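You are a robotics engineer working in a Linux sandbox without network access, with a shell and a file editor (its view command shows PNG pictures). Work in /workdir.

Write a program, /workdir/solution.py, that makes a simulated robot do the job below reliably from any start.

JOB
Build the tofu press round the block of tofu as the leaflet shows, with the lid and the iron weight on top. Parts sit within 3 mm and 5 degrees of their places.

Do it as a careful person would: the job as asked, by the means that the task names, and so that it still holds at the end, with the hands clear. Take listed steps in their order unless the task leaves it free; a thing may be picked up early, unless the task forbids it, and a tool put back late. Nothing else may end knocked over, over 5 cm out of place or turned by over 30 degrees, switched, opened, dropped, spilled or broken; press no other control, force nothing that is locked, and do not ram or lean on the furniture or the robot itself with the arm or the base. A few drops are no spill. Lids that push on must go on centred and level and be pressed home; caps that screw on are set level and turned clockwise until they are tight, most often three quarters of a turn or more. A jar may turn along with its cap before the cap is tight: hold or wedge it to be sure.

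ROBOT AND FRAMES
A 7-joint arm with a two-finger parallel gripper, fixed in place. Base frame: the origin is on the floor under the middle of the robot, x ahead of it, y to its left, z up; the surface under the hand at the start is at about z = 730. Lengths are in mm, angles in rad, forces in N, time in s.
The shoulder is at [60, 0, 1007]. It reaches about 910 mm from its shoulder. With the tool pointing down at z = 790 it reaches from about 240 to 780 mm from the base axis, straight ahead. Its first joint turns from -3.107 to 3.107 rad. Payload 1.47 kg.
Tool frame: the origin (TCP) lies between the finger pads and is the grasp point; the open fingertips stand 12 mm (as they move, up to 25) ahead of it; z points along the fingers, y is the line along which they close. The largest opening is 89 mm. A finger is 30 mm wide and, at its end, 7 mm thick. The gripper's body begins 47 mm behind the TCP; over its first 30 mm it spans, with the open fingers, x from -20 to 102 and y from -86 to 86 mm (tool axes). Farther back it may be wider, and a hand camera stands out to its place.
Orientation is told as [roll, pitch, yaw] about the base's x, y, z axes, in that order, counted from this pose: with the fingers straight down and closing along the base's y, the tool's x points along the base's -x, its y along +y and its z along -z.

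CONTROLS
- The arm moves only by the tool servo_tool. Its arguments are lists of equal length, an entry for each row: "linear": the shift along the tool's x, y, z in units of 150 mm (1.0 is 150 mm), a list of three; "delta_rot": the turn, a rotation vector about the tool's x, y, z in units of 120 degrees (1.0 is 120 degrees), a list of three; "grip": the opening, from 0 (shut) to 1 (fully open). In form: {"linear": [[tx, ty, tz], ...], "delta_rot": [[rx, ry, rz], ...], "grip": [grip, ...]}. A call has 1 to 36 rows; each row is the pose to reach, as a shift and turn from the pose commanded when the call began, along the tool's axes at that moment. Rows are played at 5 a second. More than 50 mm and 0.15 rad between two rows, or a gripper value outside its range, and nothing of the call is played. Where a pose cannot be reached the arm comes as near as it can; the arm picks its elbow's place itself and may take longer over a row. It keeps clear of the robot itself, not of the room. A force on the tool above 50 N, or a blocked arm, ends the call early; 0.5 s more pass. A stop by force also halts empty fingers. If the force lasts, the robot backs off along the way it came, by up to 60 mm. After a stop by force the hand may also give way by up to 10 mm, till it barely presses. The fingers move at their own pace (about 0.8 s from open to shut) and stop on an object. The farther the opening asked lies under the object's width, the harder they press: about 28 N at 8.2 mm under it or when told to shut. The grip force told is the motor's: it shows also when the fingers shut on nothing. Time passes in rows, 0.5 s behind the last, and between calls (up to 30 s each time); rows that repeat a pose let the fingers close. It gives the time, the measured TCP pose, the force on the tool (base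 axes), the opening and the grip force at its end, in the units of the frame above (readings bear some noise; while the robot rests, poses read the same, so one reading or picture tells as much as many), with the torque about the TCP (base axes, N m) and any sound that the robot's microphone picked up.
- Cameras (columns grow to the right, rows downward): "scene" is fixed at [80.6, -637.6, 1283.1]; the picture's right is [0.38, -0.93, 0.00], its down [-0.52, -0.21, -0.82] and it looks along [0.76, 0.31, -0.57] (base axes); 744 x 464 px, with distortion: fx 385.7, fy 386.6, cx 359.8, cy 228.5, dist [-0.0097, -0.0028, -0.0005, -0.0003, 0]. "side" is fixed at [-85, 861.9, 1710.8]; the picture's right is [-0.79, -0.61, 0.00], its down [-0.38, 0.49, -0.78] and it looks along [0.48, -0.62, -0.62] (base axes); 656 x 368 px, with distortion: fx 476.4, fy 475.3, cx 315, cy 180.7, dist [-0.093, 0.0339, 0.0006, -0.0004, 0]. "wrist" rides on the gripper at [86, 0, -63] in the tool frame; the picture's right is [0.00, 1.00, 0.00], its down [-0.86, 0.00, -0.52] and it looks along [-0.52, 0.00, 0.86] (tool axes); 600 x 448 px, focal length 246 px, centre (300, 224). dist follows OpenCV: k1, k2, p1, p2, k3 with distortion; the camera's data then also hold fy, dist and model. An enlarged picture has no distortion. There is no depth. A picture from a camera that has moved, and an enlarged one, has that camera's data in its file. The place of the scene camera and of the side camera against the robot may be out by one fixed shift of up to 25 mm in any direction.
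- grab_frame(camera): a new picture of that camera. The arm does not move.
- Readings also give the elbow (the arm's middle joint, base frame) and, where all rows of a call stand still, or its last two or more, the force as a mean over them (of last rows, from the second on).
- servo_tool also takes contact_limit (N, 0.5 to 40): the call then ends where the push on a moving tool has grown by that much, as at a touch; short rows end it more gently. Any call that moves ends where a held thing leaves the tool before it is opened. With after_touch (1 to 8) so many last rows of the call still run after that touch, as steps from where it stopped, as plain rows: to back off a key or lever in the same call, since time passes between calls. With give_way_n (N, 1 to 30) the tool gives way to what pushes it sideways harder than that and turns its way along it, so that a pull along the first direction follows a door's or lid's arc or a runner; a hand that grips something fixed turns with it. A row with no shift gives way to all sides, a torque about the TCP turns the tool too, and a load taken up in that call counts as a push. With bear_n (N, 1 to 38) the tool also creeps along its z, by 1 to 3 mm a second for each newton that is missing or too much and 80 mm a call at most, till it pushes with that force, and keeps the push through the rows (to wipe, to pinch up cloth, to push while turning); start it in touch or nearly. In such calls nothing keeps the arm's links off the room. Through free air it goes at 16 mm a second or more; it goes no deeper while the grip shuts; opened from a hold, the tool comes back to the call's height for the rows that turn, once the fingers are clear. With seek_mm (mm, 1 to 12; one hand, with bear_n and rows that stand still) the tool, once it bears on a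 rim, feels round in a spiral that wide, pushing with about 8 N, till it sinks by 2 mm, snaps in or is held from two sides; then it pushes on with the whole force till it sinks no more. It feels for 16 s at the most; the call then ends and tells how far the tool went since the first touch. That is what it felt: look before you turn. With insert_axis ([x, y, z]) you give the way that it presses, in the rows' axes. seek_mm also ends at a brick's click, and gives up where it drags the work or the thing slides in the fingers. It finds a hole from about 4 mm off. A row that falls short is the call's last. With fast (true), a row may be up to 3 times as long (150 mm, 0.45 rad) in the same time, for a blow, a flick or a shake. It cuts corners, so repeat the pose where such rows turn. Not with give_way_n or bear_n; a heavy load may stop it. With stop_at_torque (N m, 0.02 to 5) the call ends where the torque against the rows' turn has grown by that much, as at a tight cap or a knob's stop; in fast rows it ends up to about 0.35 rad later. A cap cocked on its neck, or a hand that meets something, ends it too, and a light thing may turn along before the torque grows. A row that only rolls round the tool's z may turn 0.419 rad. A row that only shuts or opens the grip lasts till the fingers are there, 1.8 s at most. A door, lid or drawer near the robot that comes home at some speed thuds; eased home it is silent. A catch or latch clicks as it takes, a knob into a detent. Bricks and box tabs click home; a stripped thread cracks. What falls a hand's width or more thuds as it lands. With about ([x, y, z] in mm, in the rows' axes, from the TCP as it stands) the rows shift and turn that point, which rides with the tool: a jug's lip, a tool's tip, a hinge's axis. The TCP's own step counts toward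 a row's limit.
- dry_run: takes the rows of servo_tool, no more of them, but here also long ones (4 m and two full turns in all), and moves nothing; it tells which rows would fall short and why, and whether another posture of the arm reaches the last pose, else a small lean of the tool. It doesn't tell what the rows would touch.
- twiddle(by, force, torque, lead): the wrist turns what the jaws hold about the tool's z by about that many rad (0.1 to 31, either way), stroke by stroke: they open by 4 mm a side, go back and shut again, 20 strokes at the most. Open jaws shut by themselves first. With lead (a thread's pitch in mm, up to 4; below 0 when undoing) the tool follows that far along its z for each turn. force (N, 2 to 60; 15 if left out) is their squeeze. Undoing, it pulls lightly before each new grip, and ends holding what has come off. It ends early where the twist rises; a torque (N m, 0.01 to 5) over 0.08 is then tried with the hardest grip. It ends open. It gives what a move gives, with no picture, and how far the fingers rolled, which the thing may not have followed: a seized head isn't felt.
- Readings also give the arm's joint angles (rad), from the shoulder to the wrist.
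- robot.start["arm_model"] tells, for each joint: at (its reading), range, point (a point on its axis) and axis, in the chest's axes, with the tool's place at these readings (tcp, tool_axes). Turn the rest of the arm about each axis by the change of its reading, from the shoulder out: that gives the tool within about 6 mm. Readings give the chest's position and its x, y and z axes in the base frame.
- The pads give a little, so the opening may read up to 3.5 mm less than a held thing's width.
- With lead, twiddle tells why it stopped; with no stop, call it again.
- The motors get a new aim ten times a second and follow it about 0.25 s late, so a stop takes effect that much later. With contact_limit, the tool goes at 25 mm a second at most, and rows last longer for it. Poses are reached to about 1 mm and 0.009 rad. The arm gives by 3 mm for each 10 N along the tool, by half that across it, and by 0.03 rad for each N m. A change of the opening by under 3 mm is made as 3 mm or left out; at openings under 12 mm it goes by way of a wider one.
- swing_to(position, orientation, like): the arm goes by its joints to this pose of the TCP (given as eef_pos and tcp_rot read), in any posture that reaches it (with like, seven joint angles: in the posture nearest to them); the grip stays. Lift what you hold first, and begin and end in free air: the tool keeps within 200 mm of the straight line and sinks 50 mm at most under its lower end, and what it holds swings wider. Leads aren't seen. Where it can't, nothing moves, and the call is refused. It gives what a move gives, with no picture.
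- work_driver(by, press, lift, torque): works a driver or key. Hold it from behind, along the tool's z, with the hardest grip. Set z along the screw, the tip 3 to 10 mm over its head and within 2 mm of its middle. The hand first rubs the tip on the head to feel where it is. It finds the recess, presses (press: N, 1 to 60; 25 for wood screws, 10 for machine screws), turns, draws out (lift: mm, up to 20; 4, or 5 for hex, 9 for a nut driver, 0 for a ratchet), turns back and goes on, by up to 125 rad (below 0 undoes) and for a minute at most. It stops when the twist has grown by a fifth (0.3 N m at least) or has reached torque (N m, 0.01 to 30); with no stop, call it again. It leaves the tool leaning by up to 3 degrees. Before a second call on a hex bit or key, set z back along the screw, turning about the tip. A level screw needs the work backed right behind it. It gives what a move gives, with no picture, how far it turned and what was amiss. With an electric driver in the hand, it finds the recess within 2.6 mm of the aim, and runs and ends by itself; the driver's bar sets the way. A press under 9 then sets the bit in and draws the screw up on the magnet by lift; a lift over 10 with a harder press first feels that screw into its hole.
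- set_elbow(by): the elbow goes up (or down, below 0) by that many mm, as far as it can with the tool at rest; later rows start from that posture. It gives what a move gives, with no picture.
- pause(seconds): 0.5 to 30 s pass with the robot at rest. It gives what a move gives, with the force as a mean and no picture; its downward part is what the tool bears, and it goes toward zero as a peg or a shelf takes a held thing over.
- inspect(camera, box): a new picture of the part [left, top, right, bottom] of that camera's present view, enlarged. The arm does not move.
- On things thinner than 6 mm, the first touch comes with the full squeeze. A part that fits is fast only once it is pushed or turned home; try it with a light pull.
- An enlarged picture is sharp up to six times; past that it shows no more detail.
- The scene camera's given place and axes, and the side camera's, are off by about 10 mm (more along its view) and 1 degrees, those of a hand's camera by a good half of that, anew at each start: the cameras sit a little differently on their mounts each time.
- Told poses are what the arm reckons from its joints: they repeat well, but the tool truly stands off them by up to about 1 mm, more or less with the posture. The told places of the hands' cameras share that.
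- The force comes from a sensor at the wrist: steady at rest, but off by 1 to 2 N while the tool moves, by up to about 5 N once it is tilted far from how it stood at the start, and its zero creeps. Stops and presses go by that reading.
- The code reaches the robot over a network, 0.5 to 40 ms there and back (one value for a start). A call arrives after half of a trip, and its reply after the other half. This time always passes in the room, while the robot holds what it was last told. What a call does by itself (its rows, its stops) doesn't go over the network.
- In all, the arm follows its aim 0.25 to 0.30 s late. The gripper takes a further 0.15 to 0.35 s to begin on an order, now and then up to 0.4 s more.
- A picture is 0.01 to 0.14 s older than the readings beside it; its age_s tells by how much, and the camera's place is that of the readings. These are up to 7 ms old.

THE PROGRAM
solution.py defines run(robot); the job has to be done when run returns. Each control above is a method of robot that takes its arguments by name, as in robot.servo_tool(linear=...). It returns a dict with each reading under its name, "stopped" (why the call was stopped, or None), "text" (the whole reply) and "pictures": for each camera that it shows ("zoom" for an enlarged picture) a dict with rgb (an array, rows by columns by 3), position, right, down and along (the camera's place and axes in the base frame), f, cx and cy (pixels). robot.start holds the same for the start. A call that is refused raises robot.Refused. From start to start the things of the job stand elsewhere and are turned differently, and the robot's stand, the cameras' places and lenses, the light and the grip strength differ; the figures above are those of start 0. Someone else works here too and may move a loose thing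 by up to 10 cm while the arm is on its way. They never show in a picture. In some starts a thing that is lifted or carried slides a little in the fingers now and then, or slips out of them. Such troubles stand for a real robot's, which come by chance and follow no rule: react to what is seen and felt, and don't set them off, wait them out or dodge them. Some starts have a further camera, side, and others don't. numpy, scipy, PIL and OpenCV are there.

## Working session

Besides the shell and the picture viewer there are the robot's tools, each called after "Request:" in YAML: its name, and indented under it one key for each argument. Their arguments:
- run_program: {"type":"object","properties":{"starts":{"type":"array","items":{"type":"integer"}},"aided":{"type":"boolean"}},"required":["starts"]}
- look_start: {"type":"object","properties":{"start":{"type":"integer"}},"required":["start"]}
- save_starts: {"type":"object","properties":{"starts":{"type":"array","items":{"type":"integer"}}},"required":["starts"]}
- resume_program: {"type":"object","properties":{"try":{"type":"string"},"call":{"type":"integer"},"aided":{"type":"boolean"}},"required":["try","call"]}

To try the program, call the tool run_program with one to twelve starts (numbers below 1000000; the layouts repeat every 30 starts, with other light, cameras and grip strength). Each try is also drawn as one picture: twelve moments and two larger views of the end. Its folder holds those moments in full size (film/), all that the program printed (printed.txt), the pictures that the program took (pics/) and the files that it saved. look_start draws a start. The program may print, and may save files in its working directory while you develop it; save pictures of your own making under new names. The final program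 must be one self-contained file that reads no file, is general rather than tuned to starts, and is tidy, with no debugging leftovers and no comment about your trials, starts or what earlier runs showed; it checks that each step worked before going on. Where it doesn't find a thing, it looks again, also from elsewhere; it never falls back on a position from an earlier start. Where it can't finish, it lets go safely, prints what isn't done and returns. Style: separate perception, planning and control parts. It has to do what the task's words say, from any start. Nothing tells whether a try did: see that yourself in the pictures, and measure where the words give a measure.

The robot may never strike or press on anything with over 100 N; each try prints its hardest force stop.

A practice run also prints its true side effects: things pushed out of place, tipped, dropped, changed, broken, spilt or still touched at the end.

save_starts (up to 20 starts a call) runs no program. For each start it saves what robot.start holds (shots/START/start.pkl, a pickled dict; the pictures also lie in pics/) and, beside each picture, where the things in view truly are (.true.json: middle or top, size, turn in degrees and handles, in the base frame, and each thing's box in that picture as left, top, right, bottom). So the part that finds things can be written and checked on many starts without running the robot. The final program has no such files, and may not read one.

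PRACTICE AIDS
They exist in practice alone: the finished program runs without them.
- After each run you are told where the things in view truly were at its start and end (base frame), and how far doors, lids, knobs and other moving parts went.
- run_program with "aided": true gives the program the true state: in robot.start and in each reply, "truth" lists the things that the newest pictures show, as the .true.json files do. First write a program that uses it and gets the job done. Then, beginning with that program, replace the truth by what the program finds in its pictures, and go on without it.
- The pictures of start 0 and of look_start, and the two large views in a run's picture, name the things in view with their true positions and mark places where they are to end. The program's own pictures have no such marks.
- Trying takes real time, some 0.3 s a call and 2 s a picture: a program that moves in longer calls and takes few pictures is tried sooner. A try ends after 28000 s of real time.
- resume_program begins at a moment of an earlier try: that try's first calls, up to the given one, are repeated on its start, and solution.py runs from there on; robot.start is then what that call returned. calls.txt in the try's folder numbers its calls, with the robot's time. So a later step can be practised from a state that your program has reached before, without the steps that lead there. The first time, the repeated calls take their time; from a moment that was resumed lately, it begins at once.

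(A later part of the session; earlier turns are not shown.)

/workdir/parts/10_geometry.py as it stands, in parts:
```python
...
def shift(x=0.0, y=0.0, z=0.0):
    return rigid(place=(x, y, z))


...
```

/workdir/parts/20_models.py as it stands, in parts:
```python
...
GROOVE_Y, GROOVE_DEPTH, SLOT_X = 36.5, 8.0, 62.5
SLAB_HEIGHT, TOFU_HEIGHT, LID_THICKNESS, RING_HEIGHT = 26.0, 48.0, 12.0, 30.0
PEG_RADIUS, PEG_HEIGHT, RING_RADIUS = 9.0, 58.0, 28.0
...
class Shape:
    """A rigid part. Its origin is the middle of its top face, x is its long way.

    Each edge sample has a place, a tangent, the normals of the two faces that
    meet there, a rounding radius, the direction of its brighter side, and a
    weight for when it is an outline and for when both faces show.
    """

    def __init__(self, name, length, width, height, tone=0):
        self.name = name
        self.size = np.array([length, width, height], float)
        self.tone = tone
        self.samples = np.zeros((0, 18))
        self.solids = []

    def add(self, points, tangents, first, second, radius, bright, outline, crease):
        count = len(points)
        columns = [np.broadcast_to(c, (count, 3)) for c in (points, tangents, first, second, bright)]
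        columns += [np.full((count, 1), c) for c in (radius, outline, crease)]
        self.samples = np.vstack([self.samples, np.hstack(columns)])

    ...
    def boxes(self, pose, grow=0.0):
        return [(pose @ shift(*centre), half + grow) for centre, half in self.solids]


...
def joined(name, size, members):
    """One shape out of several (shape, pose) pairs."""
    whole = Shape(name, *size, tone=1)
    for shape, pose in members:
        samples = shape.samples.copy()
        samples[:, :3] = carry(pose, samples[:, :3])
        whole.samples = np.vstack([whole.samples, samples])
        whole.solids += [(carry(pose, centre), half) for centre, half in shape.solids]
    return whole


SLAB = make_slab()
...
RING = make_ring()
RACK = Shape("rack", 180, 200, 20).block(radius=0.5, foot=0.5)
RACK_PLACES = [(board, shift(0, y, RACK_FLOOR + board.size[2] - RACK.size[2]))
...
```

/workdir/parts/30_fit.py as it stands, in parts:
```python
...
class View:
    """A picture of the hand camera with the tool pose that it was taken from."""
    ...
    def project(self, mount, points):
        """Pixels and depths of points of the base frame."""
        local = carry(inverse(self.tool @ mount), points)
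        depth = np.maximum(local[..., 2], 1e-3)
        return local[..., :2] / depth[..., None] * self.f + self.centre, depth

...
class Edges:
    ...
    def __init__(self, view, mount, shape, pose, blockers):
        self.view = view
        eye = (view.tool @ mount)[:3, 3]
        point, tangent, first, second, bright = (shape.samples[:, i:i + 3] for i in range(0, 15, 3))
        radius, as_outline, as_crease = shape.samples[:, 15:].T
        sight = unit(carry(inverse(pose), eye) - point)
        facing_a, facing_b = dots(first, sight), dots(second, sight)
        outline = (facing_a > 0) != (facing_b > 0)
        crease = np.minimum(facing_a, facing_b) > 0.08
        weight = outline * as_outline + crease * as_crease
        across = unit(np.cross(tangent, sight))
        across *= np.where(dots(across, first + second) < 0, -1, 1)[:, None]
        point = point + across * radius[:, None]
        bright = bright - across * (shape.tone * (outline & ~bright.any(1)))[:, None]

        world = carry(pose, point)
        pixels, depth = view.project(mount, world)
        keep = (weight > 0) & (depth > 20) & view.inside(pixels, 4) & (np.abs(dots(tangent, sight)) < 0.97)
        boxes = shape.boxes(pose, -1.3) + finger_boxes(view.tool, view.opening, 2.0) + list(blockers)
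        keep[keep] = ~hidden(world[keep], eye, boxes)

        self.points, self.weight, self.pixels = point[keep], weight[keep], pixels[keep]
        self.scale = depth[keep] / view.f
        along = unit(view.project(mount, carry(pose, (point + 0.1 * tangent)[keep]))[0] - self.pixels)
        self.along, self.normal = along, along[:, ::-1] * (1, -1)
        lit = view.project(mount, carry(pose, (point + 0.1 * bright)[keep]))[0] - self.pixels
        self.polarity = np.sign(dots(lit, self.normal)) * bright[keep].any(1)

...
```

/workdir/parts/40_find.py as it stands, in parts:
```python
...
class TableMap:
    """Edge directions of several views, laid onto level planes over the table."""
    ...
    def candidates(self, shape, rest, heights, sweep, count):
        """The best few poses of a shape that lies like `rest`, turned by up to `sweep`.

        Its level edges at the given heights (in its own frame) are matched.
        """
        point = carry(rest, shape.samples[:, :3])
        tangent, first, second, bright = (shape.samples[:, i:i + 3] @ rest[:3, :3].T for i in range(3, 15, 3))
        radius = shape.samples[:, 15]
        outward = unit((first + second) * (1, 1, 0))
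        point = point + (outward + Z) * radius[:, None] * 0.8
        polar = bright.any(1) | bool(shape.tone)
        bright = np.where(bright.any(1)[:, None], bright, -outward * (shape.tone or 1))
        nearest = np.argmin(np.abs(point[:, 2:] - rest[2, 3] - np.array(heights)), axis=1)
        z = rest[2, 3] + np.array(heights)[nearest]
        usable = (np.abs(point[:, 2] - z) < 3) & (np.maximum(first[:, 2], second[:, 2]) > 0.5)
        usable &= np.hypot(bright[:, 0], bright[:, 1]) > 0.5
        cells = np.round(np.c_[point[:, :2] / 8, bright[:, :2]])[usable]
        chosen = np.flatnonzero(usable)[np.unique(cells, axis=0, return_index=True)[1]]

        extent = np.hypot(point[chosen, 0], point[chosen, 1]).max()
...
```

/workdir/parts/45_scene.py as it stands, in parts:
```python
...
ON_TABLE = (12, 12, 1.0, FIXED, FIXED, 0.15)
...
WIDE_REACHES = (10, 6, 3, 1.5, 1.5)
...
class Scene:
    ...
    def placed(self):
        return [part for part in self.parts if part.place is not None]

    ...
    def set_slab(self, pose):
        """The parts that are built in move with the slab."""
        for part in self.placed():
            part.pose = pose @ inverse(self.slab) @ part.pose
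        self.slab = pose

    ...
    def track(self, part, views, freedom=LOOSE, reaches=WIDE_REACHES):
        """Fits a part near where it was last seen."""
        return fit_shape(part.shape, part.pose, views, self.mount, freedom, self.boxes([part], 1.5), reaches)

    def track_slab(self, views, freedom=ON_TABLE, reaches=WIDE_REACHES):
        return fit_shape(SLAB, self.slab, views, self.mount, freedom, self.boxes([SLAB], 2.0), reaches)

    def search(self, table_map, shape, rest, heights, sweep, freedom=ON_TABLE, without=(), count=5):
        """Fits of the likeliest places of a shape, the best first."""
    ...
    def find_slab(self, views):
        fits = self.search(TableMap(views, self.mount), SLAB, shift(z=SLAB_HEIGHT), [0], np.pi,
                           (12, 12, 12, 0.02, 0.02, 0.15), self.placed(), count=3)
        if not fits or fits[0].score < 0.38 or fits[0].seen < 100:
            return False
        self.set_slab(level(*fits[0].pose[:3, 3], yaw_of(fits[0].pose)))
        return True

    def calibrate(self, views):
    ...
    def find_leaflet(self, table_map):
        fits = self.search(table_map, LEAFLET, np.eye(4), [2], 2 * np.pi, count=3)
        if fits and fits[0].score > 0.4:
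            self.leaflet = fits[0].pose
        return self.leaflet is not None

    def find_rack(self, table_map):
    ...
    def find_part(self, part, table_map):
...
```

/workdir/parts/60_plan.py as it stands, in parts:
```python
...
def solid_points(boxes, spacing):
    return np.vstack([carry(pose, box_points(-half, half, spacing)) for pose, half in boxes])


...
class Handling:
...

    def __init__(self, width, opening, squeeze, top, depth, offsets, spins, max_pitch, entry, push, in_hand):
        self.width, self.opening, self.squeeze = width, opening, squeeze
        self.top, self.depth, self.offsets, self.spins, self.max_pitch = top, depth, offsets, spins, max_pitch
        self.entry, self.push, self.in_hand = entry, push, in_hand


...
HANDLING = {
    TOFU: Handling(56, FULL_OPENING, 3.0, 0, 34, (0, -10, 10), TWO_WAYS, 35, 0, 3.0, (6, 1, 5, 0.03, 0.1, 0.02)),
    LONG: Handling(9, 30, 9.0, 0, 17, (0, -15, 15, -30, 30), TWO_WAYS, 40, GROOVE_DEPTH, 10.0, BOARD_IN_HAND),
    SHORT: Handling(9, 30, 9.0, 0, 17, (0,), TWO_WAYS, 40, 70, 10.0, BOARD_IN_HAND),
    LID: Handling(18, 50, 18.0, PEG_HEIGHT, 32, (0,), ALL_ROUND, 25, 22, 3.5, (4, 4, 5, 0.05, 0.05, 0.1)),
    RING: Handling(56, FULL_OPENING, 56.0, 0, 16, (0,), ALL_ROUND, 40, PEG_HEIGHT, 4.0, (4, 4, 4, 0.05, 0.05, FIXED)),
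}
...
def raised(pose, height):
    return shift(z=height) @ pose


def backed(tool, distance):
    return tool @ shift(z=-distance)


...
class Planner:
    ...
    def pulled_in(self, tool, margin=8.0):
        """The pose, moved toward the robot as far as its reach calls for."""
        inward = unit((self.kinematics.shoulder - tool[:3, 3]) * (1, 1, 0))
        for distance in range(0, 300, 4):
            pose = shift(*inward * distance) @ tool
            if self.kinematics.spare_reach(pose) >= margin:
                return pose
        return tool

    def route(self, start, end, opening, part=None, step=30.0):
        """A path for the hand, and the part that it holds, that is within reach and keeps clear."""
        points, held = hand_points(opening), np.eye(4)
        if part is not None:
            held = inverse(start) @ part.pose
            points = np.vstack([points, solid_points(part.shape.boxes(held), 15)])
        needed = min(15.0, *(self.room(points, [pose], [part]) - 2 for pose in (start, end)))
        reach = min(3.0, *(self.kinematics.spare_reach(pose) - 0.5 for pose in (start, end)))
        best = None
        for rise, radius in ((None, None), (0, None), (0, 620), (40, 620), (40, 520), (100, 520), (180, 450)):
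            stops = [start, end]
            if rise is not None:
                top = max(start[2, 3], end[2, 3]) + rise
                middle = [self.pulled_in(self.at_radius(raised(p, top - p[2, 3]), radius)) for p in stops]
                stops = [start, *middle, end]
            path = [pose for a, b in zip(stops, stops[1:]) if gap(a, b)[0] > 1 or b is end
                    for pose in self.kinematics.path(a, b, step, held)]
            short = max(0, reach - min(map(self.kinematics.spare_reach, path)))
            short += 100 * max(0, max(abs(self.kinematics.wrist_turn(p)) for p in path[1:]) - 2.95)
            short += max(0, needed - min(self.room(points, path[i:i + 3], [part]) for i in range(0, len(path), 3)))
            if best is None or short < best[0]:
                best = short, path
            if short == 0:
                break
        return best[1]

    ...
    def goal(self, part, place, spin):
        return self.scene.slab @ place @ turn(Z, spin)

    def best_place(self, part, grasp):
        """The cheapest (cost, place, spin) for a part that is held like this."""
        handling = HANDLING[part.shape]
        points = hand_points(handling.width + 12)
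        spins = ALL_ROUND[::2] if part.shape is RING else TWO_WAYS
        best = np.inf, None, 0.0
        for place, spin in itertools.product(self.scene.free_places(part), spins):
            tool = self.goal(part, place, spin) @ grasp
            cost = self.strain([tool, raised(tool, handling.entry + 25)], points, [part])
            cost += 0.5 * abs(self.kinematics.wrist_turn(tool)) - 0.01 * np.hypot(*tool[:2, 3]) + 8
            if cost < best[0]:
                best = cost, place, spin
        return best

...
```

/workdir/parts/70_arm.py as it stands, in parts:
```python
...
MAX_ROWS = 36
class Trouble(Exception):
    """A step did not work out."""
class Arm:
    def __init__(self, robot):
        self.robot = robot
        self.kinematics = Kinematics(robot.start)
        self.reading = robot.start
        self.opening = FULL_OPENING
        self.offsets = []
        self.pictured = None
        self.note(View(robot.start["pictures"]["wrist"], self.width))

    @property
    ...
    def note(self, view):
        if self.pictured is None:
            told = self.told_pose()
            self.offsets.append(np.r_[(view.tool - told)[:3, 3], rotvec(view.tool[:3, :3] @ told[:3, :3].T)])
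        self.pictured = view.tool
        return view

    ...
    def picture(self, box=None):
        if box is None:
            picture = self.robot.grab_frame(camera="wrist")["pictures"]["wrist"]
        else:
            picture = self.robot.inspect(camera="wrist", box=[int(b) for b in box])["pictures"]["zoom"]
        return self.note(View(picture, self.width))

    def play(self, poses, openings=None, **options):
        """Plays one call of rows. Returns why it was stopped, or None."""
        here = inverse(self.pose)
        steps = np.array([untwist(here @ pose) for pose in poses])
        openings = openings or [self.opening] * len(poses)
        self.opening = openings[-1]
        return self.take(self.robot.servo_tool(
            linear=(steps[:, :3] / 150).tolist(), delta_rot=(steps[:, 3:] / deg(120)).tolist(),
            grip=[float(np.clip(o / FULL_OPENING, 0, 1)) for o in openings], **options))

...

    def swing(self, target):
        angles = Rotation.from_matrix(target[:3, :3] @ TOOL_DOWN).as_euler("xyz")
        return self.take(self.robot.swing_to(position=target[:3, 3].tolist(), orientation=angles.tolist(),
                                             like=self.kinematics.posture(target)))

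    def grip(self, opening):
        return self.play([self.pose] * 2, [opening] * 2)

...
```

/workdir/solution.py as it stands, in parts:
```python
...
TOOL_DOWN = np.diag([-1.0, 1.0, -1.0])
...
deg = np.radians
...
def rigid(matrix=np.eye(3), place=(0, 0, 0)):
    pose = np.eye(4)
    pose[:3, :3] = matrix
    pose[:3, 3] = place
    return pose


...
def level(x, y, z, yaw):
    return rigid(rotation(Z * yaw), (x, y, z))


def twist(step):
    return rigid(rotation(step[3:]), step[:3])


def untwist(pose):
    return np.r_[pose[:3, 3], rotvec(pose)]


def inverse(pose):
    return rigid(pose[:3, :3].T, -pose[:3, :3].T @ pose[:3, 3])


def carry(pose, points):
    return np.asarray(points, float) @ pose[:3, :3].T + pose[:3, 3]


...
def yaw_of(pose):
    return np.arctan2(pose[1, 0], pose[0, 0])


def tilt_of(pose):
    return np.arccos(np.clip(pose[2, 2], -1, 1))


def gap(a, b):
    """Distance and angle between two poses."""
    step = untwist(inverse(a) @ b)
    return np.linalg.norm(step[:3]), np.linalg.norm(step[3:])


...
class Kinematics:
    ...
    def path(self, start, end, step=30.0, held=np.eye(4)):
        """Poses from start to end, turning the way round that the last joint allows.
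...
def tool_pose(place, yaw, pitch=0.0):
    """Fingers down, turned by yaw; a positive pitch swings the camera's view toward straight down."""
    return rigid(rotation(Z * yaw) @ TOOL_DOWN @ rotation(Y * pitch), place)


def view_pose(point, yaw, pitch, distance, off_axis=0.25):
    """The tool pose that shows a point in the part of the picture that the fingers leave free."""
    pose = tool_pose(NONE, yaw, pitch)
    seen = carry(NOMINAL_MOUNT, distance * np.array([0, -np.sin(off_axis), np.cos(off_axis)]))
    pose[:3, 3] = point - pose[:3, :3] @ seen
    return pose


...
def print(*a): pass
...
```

```bash
cd /workdir && python3 - <<'E'
import re
def sub(f,a,b,n=1):
    s=open(f).read();assert a in s,(f,a);open(f,'w').write(s.replace(a,b,n))
f='parts/20_models.py'
sub(f,'''    meet there, a rounding radius, the direction of its brighter side, and a
    weight for when it is an outline and for when both faces show.
''','''    meet there, the direction of its brighter side, a rounding radius, a weight
    for when it is an outline and for when both faces show, and a tone: whether
    the part is brighter (1) or darker (-1) than what lies behind it.
''')
sub(f,'np.zeros((0, 18))','np.zeros((0, 19))')
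sub(f,'for c in (radius, outline, crease)]','for c in (radius, outline, crease, self.tone)]')
sub(f,'''    """One shape out of several (shape, pose) pairs."""
    whole = Shape(name, *size, tone=1)
    for shape, pose in members:
        samples = shape.samples.copy()
        samples[:, :3] = carry(pose, samples[:, :3])
        whole.samples = np.vstack([whole.samples, samples])
        whole.solids += [(carry(pose, centre), half) for centre, half in shape.solids]
''','''    """One shape out of several (shape, pose) pairs that stand about square to each other."""
    whole = Shape(name, *size)
    for shape, pose in members:
        samples = shape.samples.copy()
        samples[:, :15] = (samples[:, :15].reshape(-1, 5, 3) @ pose[:3, :3].T).reshape(-1, 15)
        samples[:, :3] += pose[:3, 3]
        whole.samples = np.vstack([whole.samples, samples])
        whole.solids += [(carry(pose, centre), np.abs(np.round(pose[:3, :3])) @ half) for centre, half in shape.solids]
''')
sub(f,'RACK = Shape("rack", 180, 200, 20)','RACK = Shape("rack", 180, 200, 20, tone=1)')
f='parts/30_fit.py'
sub(f,'radius, as_outline, as_crease = shape.samples[:, 15:].T','radius, as_outline, as_crease, tone = shape.samples[:, 15:].T')
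sub(f,'(shape.tone * (outline','(tone * (outline')
f='parts/40_find.py'
sub(f,"radius = shape.samples[:, 15]\n","radius, tone = shape.samples[:, 15], shape.samples[:, 18]\n")
sub(f,"polar = bright.any(1) | bool(shape.tone)","polar = bright.any(1) | (tone != 0)")
sub(f,"-outward * (shape.tone or 1))","-outward * np.where(tone < 0, -1, 1)[:, None])")
f='parts/45_scene.py'
sub(f,'''    def track_slab(self, views, freedom=ON_TABLE, reaches=WIDE_REACHES):
        return fit_shape(SLAB, self.slab, views, self.mount, freedom, self.boxes([SLAB], 2.0), reaches)
''','''    def track_press(self, views, freedom=ON_TABLE, reaches=WIDE_REACHES):
        """Fits the slab together with the parts that are built in."""
        members = [(SLAB, np.eye(4))] + [(part.shape, inverse(self.slab) @ part.pose) for part in self.placed()]
        return fit_shape(joined("press", SLAB.size, members), self.slab, views, self.mount, freedom,
                         self.boxes([SLAB, *self.placed()], 2.0), reaches)
''')
f='parts/60_plan.py'
sub(f,'''top, depth, offsets, spins, max_pitch, entry, push, in_hand):''','''top, depth, offsets, spins, max_pitch, hovers, push, in_hand):''')
sub(f,"self.entry, self.push, self.in_hand = entry, push, in_hand","self.hovers, self.push, self.in_hand = hovers, push, in_hand")
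sub(f,"35, 0, 3.0,","35, (25, 8), 3.0,")
sub(f,"40, GROOVE_DEPTH, 10.0,","40, (70, 14), 10.0,")
sub(f,"40, 70, 10.0,","40, (80, 41), 10.0,")
sub(f,"25, 22, 3.5,","25, (32,), 3.5,")
sub(f,"40, PEG_HEIGHT, 4.0,","40, (68,), 4.0,")
sub(f,"raised(tool, handling.entry + 25)","raised(tool, handling.hovers[0] + 10)")
sub(f,'''    def route(self''','''    def rise(self, tool, height, step=12.0):
        """A path straight up, which bends toward the robot only where its reach ends."""
        heights = np.linspace(0, height, int(height / step) + 2)[1:]
        return [self.pulled_in(raised(tool, h), 2.5) for h in heights]

    def route(self''')
sub(f,"for distance in range(0, 300, 4):","for distance in range(0, 300, 2):")
f='parts/70_arm.py'
sub(f,'''        self.note(View(robot.start["pictures"]["wrist"], self.width))
''','''        self.first_view = self.note(View(robot.start["pictures"]["wrist"], self.width))
''')
sub(f,'''    def play(self''','''    def close_up(self, points, mount, margin=12.0):
        """An enlarged picture of these points, and of a margin (mm) round them."""
        lens = self.first_view
        pixels, depth = lens.project(mount, carry(lens.tool @ inverse(self.pose), points))
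        rim = (margin * lens.f / np.maximum(depth, 30))[:, None]
        low = np.clip((pixels - rim).min(0), 0, lens.size - 80)
        high = np.clip((pixels + rim).max(0), low + 75, lens.size)
        return self.picture(np.r_[low, high])

    def play(self''')
sub(f,'''    def swing(self''','''    def creep(self, target, limit):
        """A slow, straight move that ends at a touch."""
        start = self.pose
        step = untwist(inverse(start) @ target)
        count = int(np.clip(np.linalg.norm(step[:3]) / 0.8, 3, MAX_ROWS))
        return self.play([start @ twist(step * (i + 1) / count) for i in range(count)], contact_limit=limit)

    def swing(self''')
E
cat > parts/80_job.py <<'E'
# =============================================================================
# The job
# =============================================================================

SURVEY = ((-30, 90), (-330, 90), (-250, 270), (30, 270), (330, 270), (250, 90))
SLAB_VIEWS = ((90, -25), (180, 0), (270, -25), (270, 30))
LOOKING_OPENING = 14.0
CARRY_HEIGHT = 118.0
IN_PLACE = (3, 3, 2, 0.006, 0.006, 0.03)
NEAR_REACHES = (5, 3, 1.5, 1.5)


def corners(shape, pose):
    return solid_points(shape.boxes(pose), 1000)


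class Job:
    def __init__(self, robot):
        self.arm = Arm(robot)
        self.scene = Scene()
        self.planner = Planner(self.scene, self.arm.kinematics)
        self.held = self.grasp = None

    # ---- moving

    def moved(self, stopped):
        if self.held is not None:
            self.held.pose = self.arm.pose @ inverse(self.grasp)
        return stopped

    def follow(self, path, **options):
        stopped = self.moved(self.arm.follow(path, **options))
        if stopped:
            raise Trouble(f"a move was stopped: {stopped}")

    def go(self, target):
        self.follow(self.planner.route(self.arm.pose, target, self.arm.opening, self.held))

    # ---- looking

    def look(self, shape, pose, margin=12.0):
        return self.arm.close_up(corners(shape, pose), self.scene.mount, margin)

    def survey(self):
        scene, arm = self.scene, self.arm
        arm.opening = LOOKING_OPENING
        self.follow(self.planner.rise(arm.pose, max(1100 - arm.pose[2, 3], 1), 30))
        scene.survey = []
        for y, yaw in SURVEY:
            pose = tool_pose((540, y, 1100), deg(yaw))
            if scene.survey:
                self.go(pose)
            else:
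                arm.swing(pose)
            scene.survey.append(arm.picture())

    def calibrate(self):
        scene = self.scene
        if not scene.find_slab(scene.survey):
            raise Trouble("the slab was not found")
        views = []
        for yaw, pitch in SLAB_VIEWS:
            self.go(self.planner.pulled_in(view_pose(scene.slab[:3, 3], deg(yaw), deg(pitch), 290)))
            views.append(self.look(SLAB, scene.slab, 25))
        if not scene.calibrate(views):
            raise Trouble("the hand camera could not be calibrated")

    def find_all(self):
        scene = self.scene
        table_map = TableMap(scene.survey, scene.mount)
        scene.find_leaflet(table_map)
        if not scene.find_rack(table_map):
            raise Trouble("the rack was not found")
        for part in (scene.tofu, scene.lid, scene.ring):
            if not scene.find_part(part, table_map):
                raise Trouble(f"the {part.name} was not found")

    def refind(self, part):
        fit = self.scene.track(part, [self.look(part.shape, part.pose, 20)])
        if fit.score < 0.45:
            raise Trouble(f"the {part.name} is not where it was")
        part.pose = fit.pose

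    def sight_held(self):
        part = self.held
        view = self.look(part.shape, part.pose)
        fit = self.scene.track(part, [view], HANDLING[part.shape].in_hand, NEAR_REACHES)
        part.pose, self.grasp = fit.pose, inverse(fit.pose) @ view.tool

    def sight_press(self):
        scene = self.scene
        fit = scene.track_press([self.look(SLAB, scene.slab)], IN_PLACE, NEAR_REACHES)
        scene.set_slab(level(*fit.pose[:3, 3], yaw_of(fit.pose)))

    # ---- handling

    def take(self, part, plan):
        arm, handling = self.arm, HANDLING[part.shape]
        arm.opening = handling.opening
        for distance in (120, 50):
            self.go(self.planner.pulled_in(backed(part.pose @ plan.grasp, distance), 3))
            self.refind(part)
        self.follow(arm.kinematics.path(arm.pose, part.pose @ plan.grasp, 5), contact_limit=6)
        arm.grip(handling.width - handling.squeeze)
        if abs(arm.width - handling.width) > 5:
            raise Trouble(f"the {part.name} is not between the fingers")
        self.held, self.grasp = part, inverse(part.pose) @ arm.pose
        lowest = corners(part.shape, part.pose)[:, 2].min()
        self.follow(self.planner.rise(arm.pose, self.scene.table + CARRY_HEIGHT - lowest))
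        self.sight_held()

    def put(self, part, plan):
        arm, handling = self.arm, HANDLING[part.shape]

        def above(height):
            return raised(self.planner.goal(part, plan.place, plan.spin), height) @ self.grasp

        self.go(self.planner.pulled_in(above(handling.hovers[0] + 25), 3))
        for height in handling.hovers:
            for attempt in range(3):
                self.follow(arm.kinematics.path(arm.pose, above(height), 5), contact_limit=handling.push + 2)
                self.sight_held()
                self.sight_press()
                distance, angle = gap(arm.pose, above(height))
                if distance < 0.6 and angle < 0.01:
                    break
        self.moved(arm.creep(above(-1.5 if handling.push > 5 else -0.3), handling.push))
        arm.grip(handling.width + 12)
        self.held = None
        part.place = plan.place
        part.pose = self.planner.goal(part, plan.place, plan.spin)
        self.follow(self.planner.rise(arm.pose, 70))
        self.refind(part)

    def build(self):
        self.survey()
        self.calibrate()
        self.find_all()
        scene = self.scene
        for part in [scene.tofu, scene.boards[1], scene.boards[0], scene.boards[3], scene.boards[2], scene.lid, scene.ring]:
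            plan = self.planner.plan(part)
            if plan is None:
                raise Trouble(f"the {part.name} is out of reach")
            self.take(part, plan)
            self.put(part, plan)


def run(robot):
    job = Job(robot)
    try:
        job.build()
    except Trouble as trouble:
        print("Not done:", trouble)
E
cat > dev/hook.py <<'E'


# ---- development only
import pickle,time,traceback,sys
np.set_printoptions(precision=2,suppress=True,linewidth=220)
_LOG=[];_PICS=[];_FITS=[]
def L(*a): _LOG.append(' '.join(str(x) for x in a))
def show(T): return '[%.2f %.2f %.2f] yaw %.2f tilt %.2f'%(*T[:3,3],np.degrees(yaw_of(T)),np.degrees(tilt_of(T)))
def tw(T):
    s=untwist(T);return '(%.2f %.2f %.2f | %.2f %.2f %.2f)'%(*s[:3],*np.degrees(s[3:]))
class Rec:
    def __init__(s,robot): s.r=robot;s.start=robot.start;s.Refused=robot.Refused;s.n=0;s.width=robot.start['width'];s.truth=None
    def __getattr__(s,name):
        def f(**kw):
            r=getattr(s.r,name)(**kw);s.n+=1;s.width=r.get('width',s.width)
            if name in('servo_tool','swing_to','pause'):
                t=r['text'];snd=[l for l in t.split('\n') if 'sound' in l.lower() or 'heard' in l.lower()]
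                L('   #%d %s rows %d %s t%.1f pos %s F %s w %.1f gf %.1f %s %s'%(s.n,name[:5],len(kw.get('grip',[])),{k:v for k,v in kw.items() if k not in('linear','delta_rot','grip','position','orientation','like')} or '',r['time_s'],np.array(r['eef_pos']),np.array(r['ft_force']),r['width'],r['grasp_force'],r['stopped'] or '',snd or ''))
            for p in (r.get('pictures') or {}).values():
                q={k:v for k,v in p.items() if k!='rgb'};q['png']=cv2.imencode('.png',p['rgb'])[1]
                _PICS.append(dict(tag='',n=s.n,pic=q,width=s.width,zoom=name=='inspect',truth=r.get('truth')));s.truth=r.get('truth')
            return r
        return f
_vi=View.__init__
def _v(self,p,o): _vi(self,p,o);self.idx=len(_PICS)-1
View.__init__=_v
_fs=fit_shape
def fit_shape(shape,guess,views,mount,freedom,blockers=(),*a,**k):
    f=_fs(shape,guess,views,mount,freedom,blockers,*a,**k)
    who=sys._getframe(1).f_code.co_name
    _FITS.append(dict(name=shape.name,samples=shape.samples if shape.name in('press','rack') else None,solids=shape.solids,guess=guess,pose=f.pose,mount=f.mount,views=[v.idx for v in views],blockers=list(blockers),freedom=freedom,score=f.score,who=who,a=a,k=k))
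    if who!='search' or f.score>.4:
        tr=''
        for t in (_PICS[views[-1].idx]['truth'] or []) if len(views)<3 else []:
            if (shape.name.split()[0] in t['name'] and 'plate' not in t['name'] or shape.name=='press' and 'slab' in t['name']) and np.hypot(*(np.array(t['centre'][:2])-f.pose[:2,3]))<25: tr='true %s %s top %s'%(t['centre'],t.get('yaw'),t['foot_top_z'][1])
        L('  fit%d %s %s sc %.2f n %.0f %s d %s %s'%(len(_FITS)-1,who,shape.name,f.score,f.seen,show(f.pose),tw(inverse(guess)@f.pose),tr))
    return f
def _wrap(name):
    g=getattr(Job,name)
    def h(self,*a,**k):
        L('>',name,*[x.name for x in a if isinstance(x,Part)],*[('grasp '+tw(x.grasp@rigid(TOOL_DOWN))) for x in a if isinstance(x,Plan)])
        try: return g(self,*a,**k)
        except Trouble as e: L('! Trouble in',name,e);raise
    setattr(Job,name,h)
for _n in [n for n in vars(Job) if not n.startswith('_') and callable(vars(Job)[n]) and n not in('moved','follow','go','look','sight_held','sight_press','refind','build','holding','check_grip')]: _wrap(_n)
_play=Arm.play
def _p(self,poses,*a,**k):
    r=_play(self,poses,*a,**k);_LOG[-1]+=' err '+tw(inverse(poses[-1])@self.pose);return r
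Arm.play=_p
_run=run
def run(robot):
    t0=time.time()
    try: _run(Rec(robot))
    except Exception: L(traceback.format_exc());print(traceback.format_exc()[-600:])
    finally:
        L('real',time.time()-t0);open('log.txt','w').write('\n'.join(_LOG));pickle.dump(dict(pics=_PICS,fits=_FITS),open('log.pkl','wb'))
        print(*[l[:110] for l in _LOG if l.startswith('!')][:6],sep='\n')
E
cat > mk.sh <<'E'
#!/bin/bash
# mk.sh [final]
cd /workdir
python3 - "$@" <<'P'
import glob,sys
s='\n\n\n'.join(open(f).read().strip('\n') for f in sorted(glob.glob('parts/*.py')))+'\n'
if 'final' not in sys.argv: s+=open('dev/hook.py').read()
for a in sys.argv[1:]:
    if a!='final': s+=open(a).read()
compile(s,'solution.py','exec');open('solution.py','w').write(s)
P
E
chmod +x mk.sh; ./mk.sh; wc -l solution.py
```

```text
1300 solution.py
```

Request:
run_program:
  starts: [0]
  aided: true

```text
start 0: the program ran to its end; ended at 27 s after 15 calls; force stops 0; side effects: none; picture: runs/006_start0/film.png
truly, at the start (base frame, mm): grooved stone slab middle [660.0, 30.0, 743.0], turned 66.0 degrees; firm tofu block middle [387.0, 31.0, 754.0], turned -17.0 degrees; long mould board middle [658.0, 294.0, 777.0], turned -121.0 degrees; short mould board middle [569.0, 347.0, 773.0], turned -121.0 degrees; long mould board middle [703.0, 268.0, 777.0], turned -121.0 degrees; short mould board middle [613.0, 320.0, 773.0], turned -121.0 degrees; pressing lid middle [682.0, -251.0, 765.0], turned -84.0 degrees; iron ring weight middle [601.0, -315.0, 745.0], turned 179.0 degrees; blue tofu plate middle [555.0, -190.0, 734.0], turned -90.0 degrees
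truly, at the end (base frame, mm): grooved stone slab middle [660.0, 30.0, 743.0], turned 66.0 degrees; firm tofu block middle [387.0, 31.0, 754.0], turned -17.0 degrees; long mould board middle [658.0, 294.0, 777.0], turned -121.0 degrees; short mould board middle [569.0, 347.0, 773.0], turned -121.0 degrees; long mould board middle [703.0, 268.0, 777.0], turned -121.0 degrees; short mould board middle [613.0, 320.0, 773.0], turned -121.0 degrees; pressing lid middle [682.0, -251.0, 765.0], turned -84.0 degrees; iron ring weight middle [601.0, -315.0, 745.0], turned 179.0 degrees; board holder middle [636.0, 307.0, 740.0], turned -121.0 degrees
Not done: the slab was not found
! Trouble in calibrate the slab was not found
```

```bash
cd /workdir && cat runs/006_start0/log.txt; echo; cat dev/t7.py; cat dev/t8.py
```

```text
> survey
   #1 servo rows 1  t1.3 pos [ 387.4 -203.8 1099.7] F [ 0.  -0.2 -0.2] w 13.6 gf 0.0   err (0.30 0.20 0.46 | -0.11 0.00 0.00)
   #2 swing rows 0  t3.4 pos [ 540.4  -29.4 1099.9] F [-0.1  0.  -0.1] w 13.6 gf 0.1  
   #4 servo rows 13  t6.6 pos [ 539.1 -331.8 1100.6] F [ 0.1 -0.2 -0.2] w 13.6 gf 0.0   err (1.46 0.80 -0.44 | 0.22 0.10 0.05)
   #6 servo rows 27  t12.6 pos [ 540.1 -258.6 1100.2] F [ 0.  -0.3  0. ] w 13.6 gf 0.1   err (1.29 -0.21 0.04 | 0.02 0.12 -0.08)
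   #7 servo rows 4  t13.9 pos [ 540.  -250.7 1100.4] F [ 0.  -0.1 -0.1] w 13.6 gf 0.1   err (-0.30 0.07 -0.19 | 0.05 0.14 0.07)
   #9 servo rows 12  t16.9 pos [ 540.7   29.9 1099.7] F [ 0.2  0.  -0.4] w 13.6 gf 0.2   err (0.30 0.79 0.56 | 0.04 0.01 0.17)
   #11 servo rows 12  t19.9 pos [ 539.4  329.  1099.4] F [ 0.3 -0.6 -0.3] w 13.6 gf 0.0   err (-0.66 -0.53 0.81 | 0.04 0.01 0.16)
   #13 servo rows 27  t25.9 pos [ 540.2  259.2 1100. ] F [ 0.  -0.3 -0.4] w 13.6 gf 0.0   err (-0.16 -0.41 0.12 | 0.06 -0.03 -0.09)
   #14 servo rows 4  t27.3 pos [ 539.4  249.6 1100.9] F [ 0.1  0.1 -0.4] w 13.6 gf 0.0   err (0.02 0.57 -0.66 | 0.18 -0.01 -0.04)
> calibrate
! Trouble in calibrate the slab was not found
real 19.45887851715088
exec(open('/workdir/dev/lib.py').read())
from scipy.optimize import least_squares
MM=pickle.load(open('dev/mounts.pkl','rb'))
for r,M in MM.items():
    L=load(r);T=truths(L);V=[l['view'] for l in L if l['tag']=='slab']
    f=fit_shape(SLAB,truepose(T['grooved'][0]),V,M,[20,20,5,FIXED,FIXED,.1])
    D=[]
    for v in V:
        g=fit_shape(SLAB,f.pose,[v],M,[5,5,5,.01,.01,.02]);e=Edges(v,M,SLAB,g.pose,[]);e.search(1.5);m,s=e.misses(M,g.pose,1.)
        k=s>.5;D.append((v,e.points[k],(e.pixels+e.normal*(m/e.scale)[:,None])[k],e.normal[k],e.scale[k],np.sqrt(e.weight[k])))
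    def res(x,use):
        x=x*use;o=[];S=f.pose@twist(np.r_[x[6:9],0,0,x[9]]);Mm=M@twist(x[:6])
        for v,p,uv,n,sc,w in D:
            l=carry(inverse(v.tool@Mm)@S,p);q=l[:,:2]/l[:,2:];q=q*(1+x[10]+x[11]*dots(q,q)[:,None])+x[12:14];q[:,1]*=1+x[14]
            o.append(dots(q*v.f+v.centre-uv,n)*sc*w)
        return np.concatenate(o)
    s=r[4:]
    for nm,u in(('none',[0,0,0,0,0]),('f',[1,0,0,0,0]),('k',[0,1,0,0,0]),('fk',[1,1,0,0,0]),('fc',[1,0,1,1,0]),('all',[1,1,1,1,0])):
        use=np.r_[[1]*10,u];o=least_squares(res,np.zeros(15),args=(use,),x_scale='jac');s+=' | %s %.3f %s z%.1f'%(nm,o.fun.std(),(o.x[10:][np.array(u)>0]*100).round(2),(f.pose[2,3]+o.x[8]-756))
    print(s)
exec(open('/workdir/dev/lib.py').read())
MM=pickle.load(open('dev/mounts.pkl','rb'))
FL=[9,9,1,FIXED,FIXED,.1]
for r,M in MM.items():
    L=load(r);T=truths(L);V=[l['view'] for l in L if l['tag']=='survey']
    t0=time.time();print(r)
    tm=TableMap(V,M)
    for shape,key,z,hs,sw,fr in((SLAB,'grooved',26,[0],np.pi,FL),(TOFU,'firm',52,[0],np.pi,[9,9,8,.1,.1,.1]),(LID,'pressing',12,[0],np.pi,FL),(RING,'iron',30,[0],0,FL),(PLATE,'blue',9,[0],np.pi,FL),(FULL_RACK,'long',20,[58,66],2*np.pi,FL),(LEAFLET,'leaflet',0,[2],2*np.pi,FL)):
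        m=M
        if shape is SLAB: c=TableMap(V[:1],NOMINAL_MOUNT).candidates(shape,shift(z=730+z),hs,sw,4);m=NOMINAL_MOUNT
        else: c=tm.candidates(shape,shift(z=730+z),hs,sw,4)
        tp=np.mean([t['centre'] for t in (T['long']+T['short'] if key=='long' else T.get(key,[dict(centre=[0,0,0])]))],0)
        if key=='leaflet': tp[0]-=96
        s=''
        g=lambda a,b:np.array([(x,y,0) for x in np.linspace(-a,a,5) for y in np.linspace(-b,b,4)])
        for sc,p in c:
            f=fit_shape(shape,p,V[:1] if shape is SLAB else V,m,fr if shape is not SLAB else [9,9,9,.02,.02,.1],reaches=(8,4,2))
            d=np.linalg.norm(f.pose[:2,3]-tp[:2])
            col=surface_colour(carry(f.pose,g(*shape.size[:2]*.33)),V,M)
            if shape is SLAB and not s: ref=col
            s+=' | %s %.2f %.2f'%('OK%.0f'%d if d<15 else '--',sc,f.score)
            if shape in(TOFU,LID,RING,PLATE) and (d<15 or f.score>.45) and col is not None:s+=str((col-ref).round(2))
        print('  ',shape.name[:5],s)
    print('  t',round(time.time()-t0,1))
```

```bash
cd /workdir && cat > dev/ed.py <<'E'
def sub(f,a,b,n=1):
    import glob
    f=glob.glob('/workdir/parts/%s*'%f)[0] if len(f)==2 else f
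    s=open(f).read();assert a in s,(f,a);open(f,'w').write(s.replace(a,b,n))
E
python3 - <<'E'
exec(open('dev/ed.py').read())
sub('45','''        fits = self.search(TableMap(views, self.mount), SLAB, shift(z=SLAB_HEIGHT), [0], np.pi,
                           (12, 12, 12, 0.02, 0.02, 0.15), self.placed(), count=3)
        if not fits or fits[0].score < 0.38 or fits[0].seen < 100:
            return False
        self.set_slab(level(*fits[0].pose[:3, 3], yaw_of(fits[0].pose)))
        return True
''','''        """Tries the views one by one, since they only agree once the camera is calibrated."""
        fits = [fit for view in views
                for fit in self.search(TableMap([view], self.mount), SLAB, shift(z=SLAB_HEIGHT), [0], np.pi,
                                       (12, 12, 12, 0.02, 0.02, 0.15), self.placed(), count=2) if fit.seen > 100]
        best = max(fits, key=lambda fit: fit.score * min(fit.seen, 250), default=None)
        if best is None or best.score < 0.36:
            return False
        self.set_slab(level(*best.pose[:3, 3], yaw_of(best.pose)))
        return True
''')
E
./mk.sh
```

```text
(no output)
```

Request:
run_program:
  starts: [0]
  aided: true

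```text
start 0: the program ran to its end; ended at 68 s after 30 calls; force stops 0; side effects: press tofu is still touched; picture: runs/007_start0/film.png
truly, at the start (base frame, mm): grooved stone slab middle [660.0, 30.0, 743.0], turned 66.0 degrees; firm tofu block middle [387.0, 31.0, 754.0], turned -17.0 degrees; long mould board middle [658.0, 294.0, 777.0], turned -121.0 degrees; short mould board middle [569.0, 347.0, 773.0], turned -121.0 degrees; long mould board middle [703.0, 268.0, 777.0], turned -121.0 degrees; short mould board middle [613.0, 320.0, 773.0], turned -121.0 degrees; pressing lid middle [682.0, -251.0, 765.0], turned -84.0 degrees; iron ring weight middle [601.0, -315.0, 745.0], turned 179.0 degrees; blue tofu plate middle [555.0, -190.0, 734.0], turned -90.0 degrees
truly, at the end (base frame, mm): grooved stone slab middle [660.0, 30.0, 743.0], turned 66.0 degrees; firm tofu block middle [387.0, 31.0, 864.0], turned -17.0 degrees; long mould board middle [658.0, 294.0, 777.0], turned -121.0 degrees; short mould board middle [569.0, 347.0, 773.0], turned -121.0 degrees; long mould board middle [703.0, 268.0, 777.0], turned -121.0 degrees; short mould board middle [613.0, 320.0, 773.0], turned -121.0 degrees; pressing lid middle [682.0, -251.0, 765.0], turned -84.0 degrees; iron ring weight middle [601.0, -315.0, 745.0], turned 179.0 degrees; blue tofu plate middle [555.0, -190.0, 734.0], turned -90.0 degrees; board holder middle [636.0, 307.0, 740.0], turned -121.0 degrees
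Not done: a move was stopped: stopped in row 10: the held thing left the tool; the commanded pose is now the measured one
! Trouble in take a move was stopped: stopped in row 10: the held thing left the tool; the commanded pose is n
```

```bash
cd /workdir && tail -n +11 runs/007_start0/log.txt
```

```text
> calibrate
  fit0 search slab sc 0.57 n 309 [656.92 29.91 754.53] yaw 66.15 tilt 0.27 d (-0.32 0.50 -1.47 | -0.11 -0.25 0.70) true [660.0, 30.0, 743.0] 66.0 top 756.0
  fit6 search slab sc 0.58 n 306 [660.28 31.39 753.87] yaw 66.17 tilt 0.63 d (-0.89 -0.71 -2.13 | -0.63 -0.03 0.71) true [660.0, 30.0, 743.0] 66.0 top 756.0
   #16 servo rows 15  t37.8 pos [661.  -57.  947.7] F [ 0.2  0.1 -0.3] w 13.6 gf 0.0   err (0.22 -0.84 2.34 | -0.17 -0.32 -0.07)
   #18 servo rows 17  t41.8 pos [657.5  31.2 969.2] F [ 0.2  0.1 -0.2] w 13.6 gf 0.1   err (-0.30 -0.21 -0.16 | -0.41 -0.02 0.07)
   #20 servo rows 17  t45.8 pos [660.3 119.9 950.6] F [-0.2  0.   0. ] w 13.6 gf 0.0   err (-0.17 0.14 -0.71 | -0.01 0.07 -0.07)
   #22 servo rows 11  t48.6 pos [659.3 -79.1 938.7] F [-0.1  0.2 -0.2] w 13.6 gf 0.1   err (-0.58 -0.89 0.10 | -0.40 0.30 0.04)
  fit12 calibrate slab sc 0.82 n 1217 [659.29 30.47 756.34] yaw 66.39 tilt 0.00 d (-1.25 0.53 0.34 | 0.00 -0.00 0.23) 
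> find_all
  fit13 search leaflet sc 0.48 n 367 [831.67 -15.79 729.23] yaw -89.65 tilt 0.00 d (0.79 -0.83 -1.12 | -0.00 0.00 0.35) 
  fit16 search rack sc 0.60 n 1658 [635.24 308.66 748.16] yaw -120.34 tilt 0.00 d (1.02 0.89 -2.19 | 0.00 -0.00 0.48) 
  fit19 search tofu sc 0.63 n 276 [386.11 30.73 777.58] yaw 163.71 tilt 1.22 d (3.30 2.71 -4.77 | -1.22 0.07 -1.29) 
  fit23 search tofu sc 0.41 n 64 [644.36 4.32 766.18] yaw 65.82 tilt 3.49 d (3.20 -3.48 -16.17 | 2.12 2.77 -4.23) 
  fit27 search lid sc 0.50 n 261 [682.02 -249.26 741.56] yaw 96.37 tilt 0.00 d (-1.72 0.63 -0.78 | -0.00 0.00 1.63) 
  fit35 search ring weight sc 0.63 n 140 [600.58 -313.76 759.48] yaw -11.61 tilt 0.00 d (0.58 -1.26 -0.86 | 0.00 0.00 -11.61) 
> take tofu grasp (0.00 0.00 -12.42 | 0.00 0.00 0.00)
   #24 servo rows 20  t58.4 pos [385.   28.3 885.8] F [-0.3  0.  -0.1] w 88.7 gf 0.0   err (-0.33 -0.07 -0.60 | -0.04 -0.24 0.16)
  fit43 track tofu sc 0.94 n 72 [386.24 31.41 777.18] yaw 163.36 tilt 0.18 d (0.07 -0.68 -0.41 | 1.07 0.05 -0.35) true [387.0, 31.0, 754.0] -17.0 top 778.0
   #26 servo rows 5  t60.0 pos [386.9  30.5 814.3] F [ 0.   0.2 -0.2] w 88.7 gf 0.1   err (0.91 0.16 0.50 | 0.01 -0.12 -0.31)
  fit44 track tofu sc 0.85 n 92 [386.97 31.00 776.87] yaw 163.46 tilt 0.45 d (-0.81 0.19 -0.31 | 0.02 -0.52 0.09) true [387.0, 31.0, 754.0] -17.0 top 778.0
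   #28 servo rows 12 {'contact_limit': 6} t63.0 pos [386.5  30.6 764.3] F [ 0.2 -0.1 -0.3] w 88.7 gf 0.1   err (-0.31 0.10 0.17 | -0.04 0.41 0.29)
   #29 servo rows 2  t64.5 pos [386.7  31.  764.6] F [-0.5  1.6  1.9] w 53.6 gf 2.3   err (0.08 -0.44 -0.30 | 0.06 -0.00 -0.11)
   #30 servo rows 10  t67.7 pos [386.9  30.9 882.9] F [ 0.  -0.1 -3.3] w 53.2 gf 0.9 stopped in row 10: the held thing left the tool; the commanded pose is now the measured one  err (0.22 0.04 1.65 | -0.17 -0.34 0.12)
! Trouble in take a move was stopped: stopped in row 10: the held thing left the tool; the commanded pose is now the measured one
real 54.78064250946045
```

View /workdir/runs/007_start0/film.png

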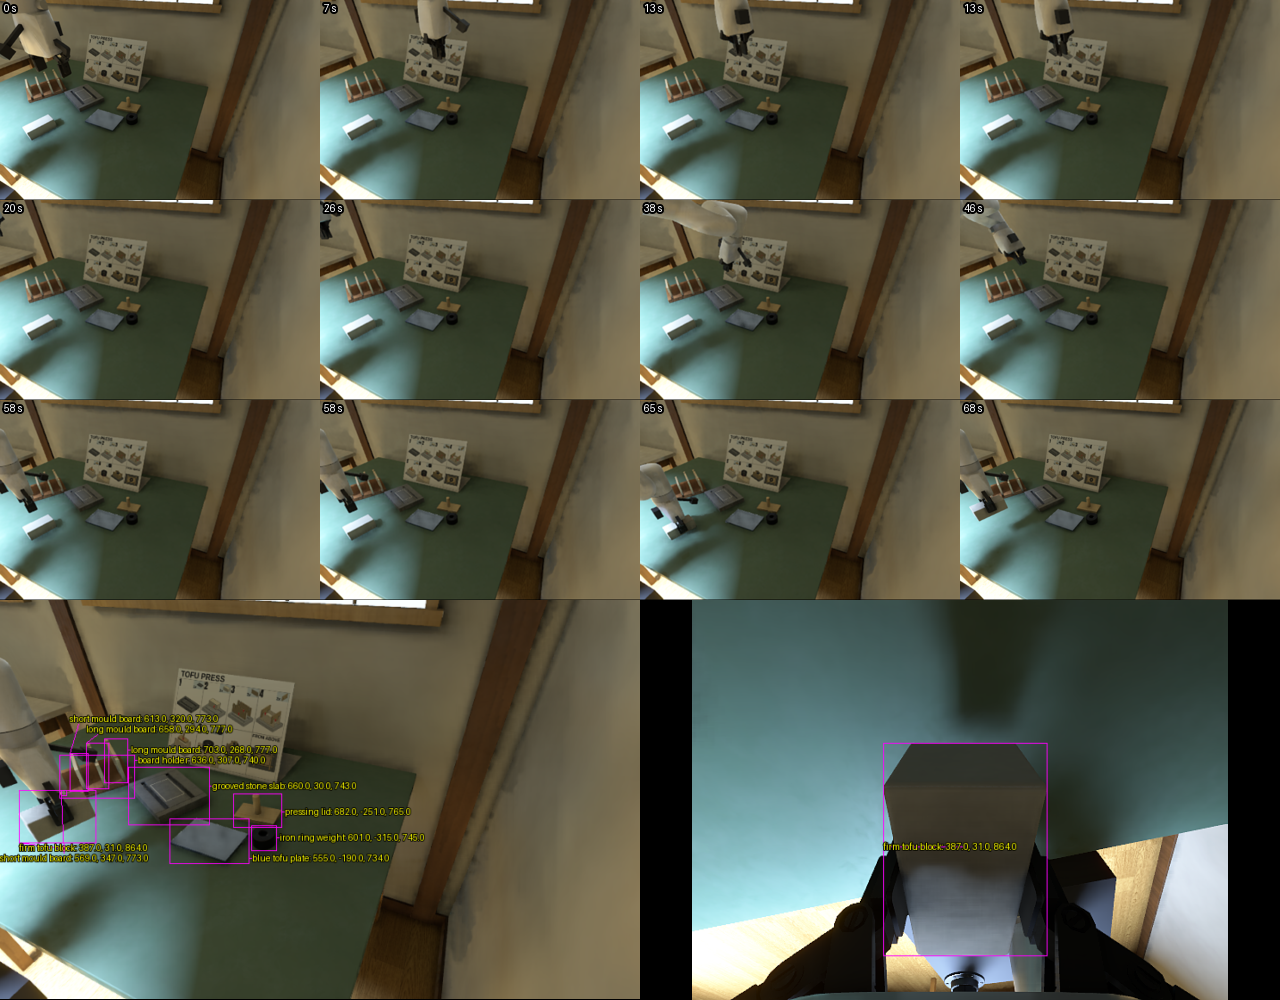

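```bash
cd /workdir && cat > solution.py <<'E'
def run(robot):
    def g(o,n=3):
        r=robot.servo_tool(linear=[[0,0,0]]*n,delta_rot=[[0,0,0]]*n,grip=[o/88.8]*n);print(o,r['width'],r['grasp_force'],r['ft_force'],r['stopped']);return r
    for o in (54,51):
        g(o);g(o,10)
    r=robot.servo_tool(linear=[[0,0,-i*8/150] for i in range(1,6)],delta_rot=[[0,0,0]]*5,grip=[51/88.8]*5);print(r['text'])
    g(51,30)
    r=robot.servo_tool(linear=[[0,0,i*8/150] for i in range(1,6)],delta_rot=[[0,0,0]]*5,grip=[51/88.8]*5)
    g(80)
    r=robot.servo_tool(linear=[[0,0,-i*18/150] for i in range(1,6)],delta_rot=[[0,0,0]]*5,grip=[80/88.8]*5)
E
```

```text
(no output)
```

Request:
resume_program:
  try: "007_start0"
  call: 28

```text
start 0: the program ran to its end; ended at 85 s after 9 calls; force stops 0; side effects: none; picture: runs/008_start0/film.png
truly, at the start (base frame, mm): grooved stone slab middle [660.0, 30.0, 743.0], turned 66.0 degrees; firm tofu block middle [387.0, 31.0, 754.0], turned -17.0 degrees; long mould board middle [658.0, 294.0, 777.0], turned -121.0 degrees; short mould board middle [569.0, 347.0, 773.0], turned -121.0 degrees; long mould board middle [703.0, 268.0, 777.0], turned -121.0 degrees; short mould board middle [613.0, 320.0, 773.0], turned -121.0 degrees; pressing lid middle [682.0, -251.0, 765.0], turned -84.0 degrees; iron ring weight middle [601.0, -315.0, 745.0], turned 179.0 degrees; blue tofu plate middle [555.0, -190.0, 734.0], turned -90.0 degrees
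truly, at the end (base frame, mm): grooved stone slab middle [660.0, 30.0, 743.0], turned 66.0 degrees; firm tofu block middle [386.0, 31.0, 754.0], turned -17.0 degrees; long mould board middle [658.0, 294.0, 777.0], turned -121.0 degrees; short mould board middle [569.0, 347.0, 773.0], turned -121.0 degrees; long mould board middle [703.0, 268.0, 777.0], turned -121.0 degrees; short mould board middle [613.0, 320.0, 773.0], turned -121.0 degrees; pressing lid middle [682.0, -251.0, 765.0], turned -84.0 degrees; iron ring weight middle [601.0, -315.0, 745.0], turned 179.0 degrees; blue tofu plate middle [555.0, -190.0, 734.0], turned -90.0 degrees; board holder middle [636.0, 307.0, 740.0], turned -121.0 degrees
54 54.4 1.4 [-0.5, 1.7, 1.9] None
54 54.4 2.3 [-0.4, 2.0, 1.7] None
51 51.7 2.3 [-0.8, -0.6, 1.7] None
51 51.7 2.9 [-0.5, -0.9, 1.4] None
time_s: 72.9
eef_pos: [386.7, 30.1, 804.0]
tcp_rot: [0.002, -0.007, 2.85]
ft_force: [0.0, 0.1, -3.4]
wrist_torque: [-0.02, -0.01, 0.0]
width: 51.2
grasp_force: 1.9
joint angles: [-0.963, -0.295, 1.124, 2.721, 0.476, 0.613, 0.035]
elbow: [63.2, 79.1, 1293.9]
joints allow a turn about the tool's z of: [3.491, -3.316]
chest position: [-0.1, 0.0, 1007.1]
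chest axes: [[1.0, 0.0, -0.0001], [0.0, 1.0, 0.0], [0.0001, 0.0, 1.0]]
51 51.2 1.9 [0.0, 0.3, -3.3] None
80 80.4 0.2 [0.0, 0.0, -0.2] None
```

```bash
cd /workdir && cat > solution.py <<'E'
def run(robot):
    def g(o,n=3):
        r=robot.servo_tool(linear=[[0,0,0]]*n,delta_rot=[[0,0,0]]*n,grip=[o/88.8]*n);print(o,r['width'],r['grasp_force'],r['ft_force'],r['stopped']);return r
    for o in (52,49,46,43,40,37,34):
        g(o,6)
    g(80)
    r=robot.servo_tool(linear=[[0,0,-i*18/150] for i in range(1,6)],delta_rot=[[0,0,0]]*5,grip=[80/88.8]*5)
    robot.grab_frame(camera='wrist')
E
```

```text
(no output)
```

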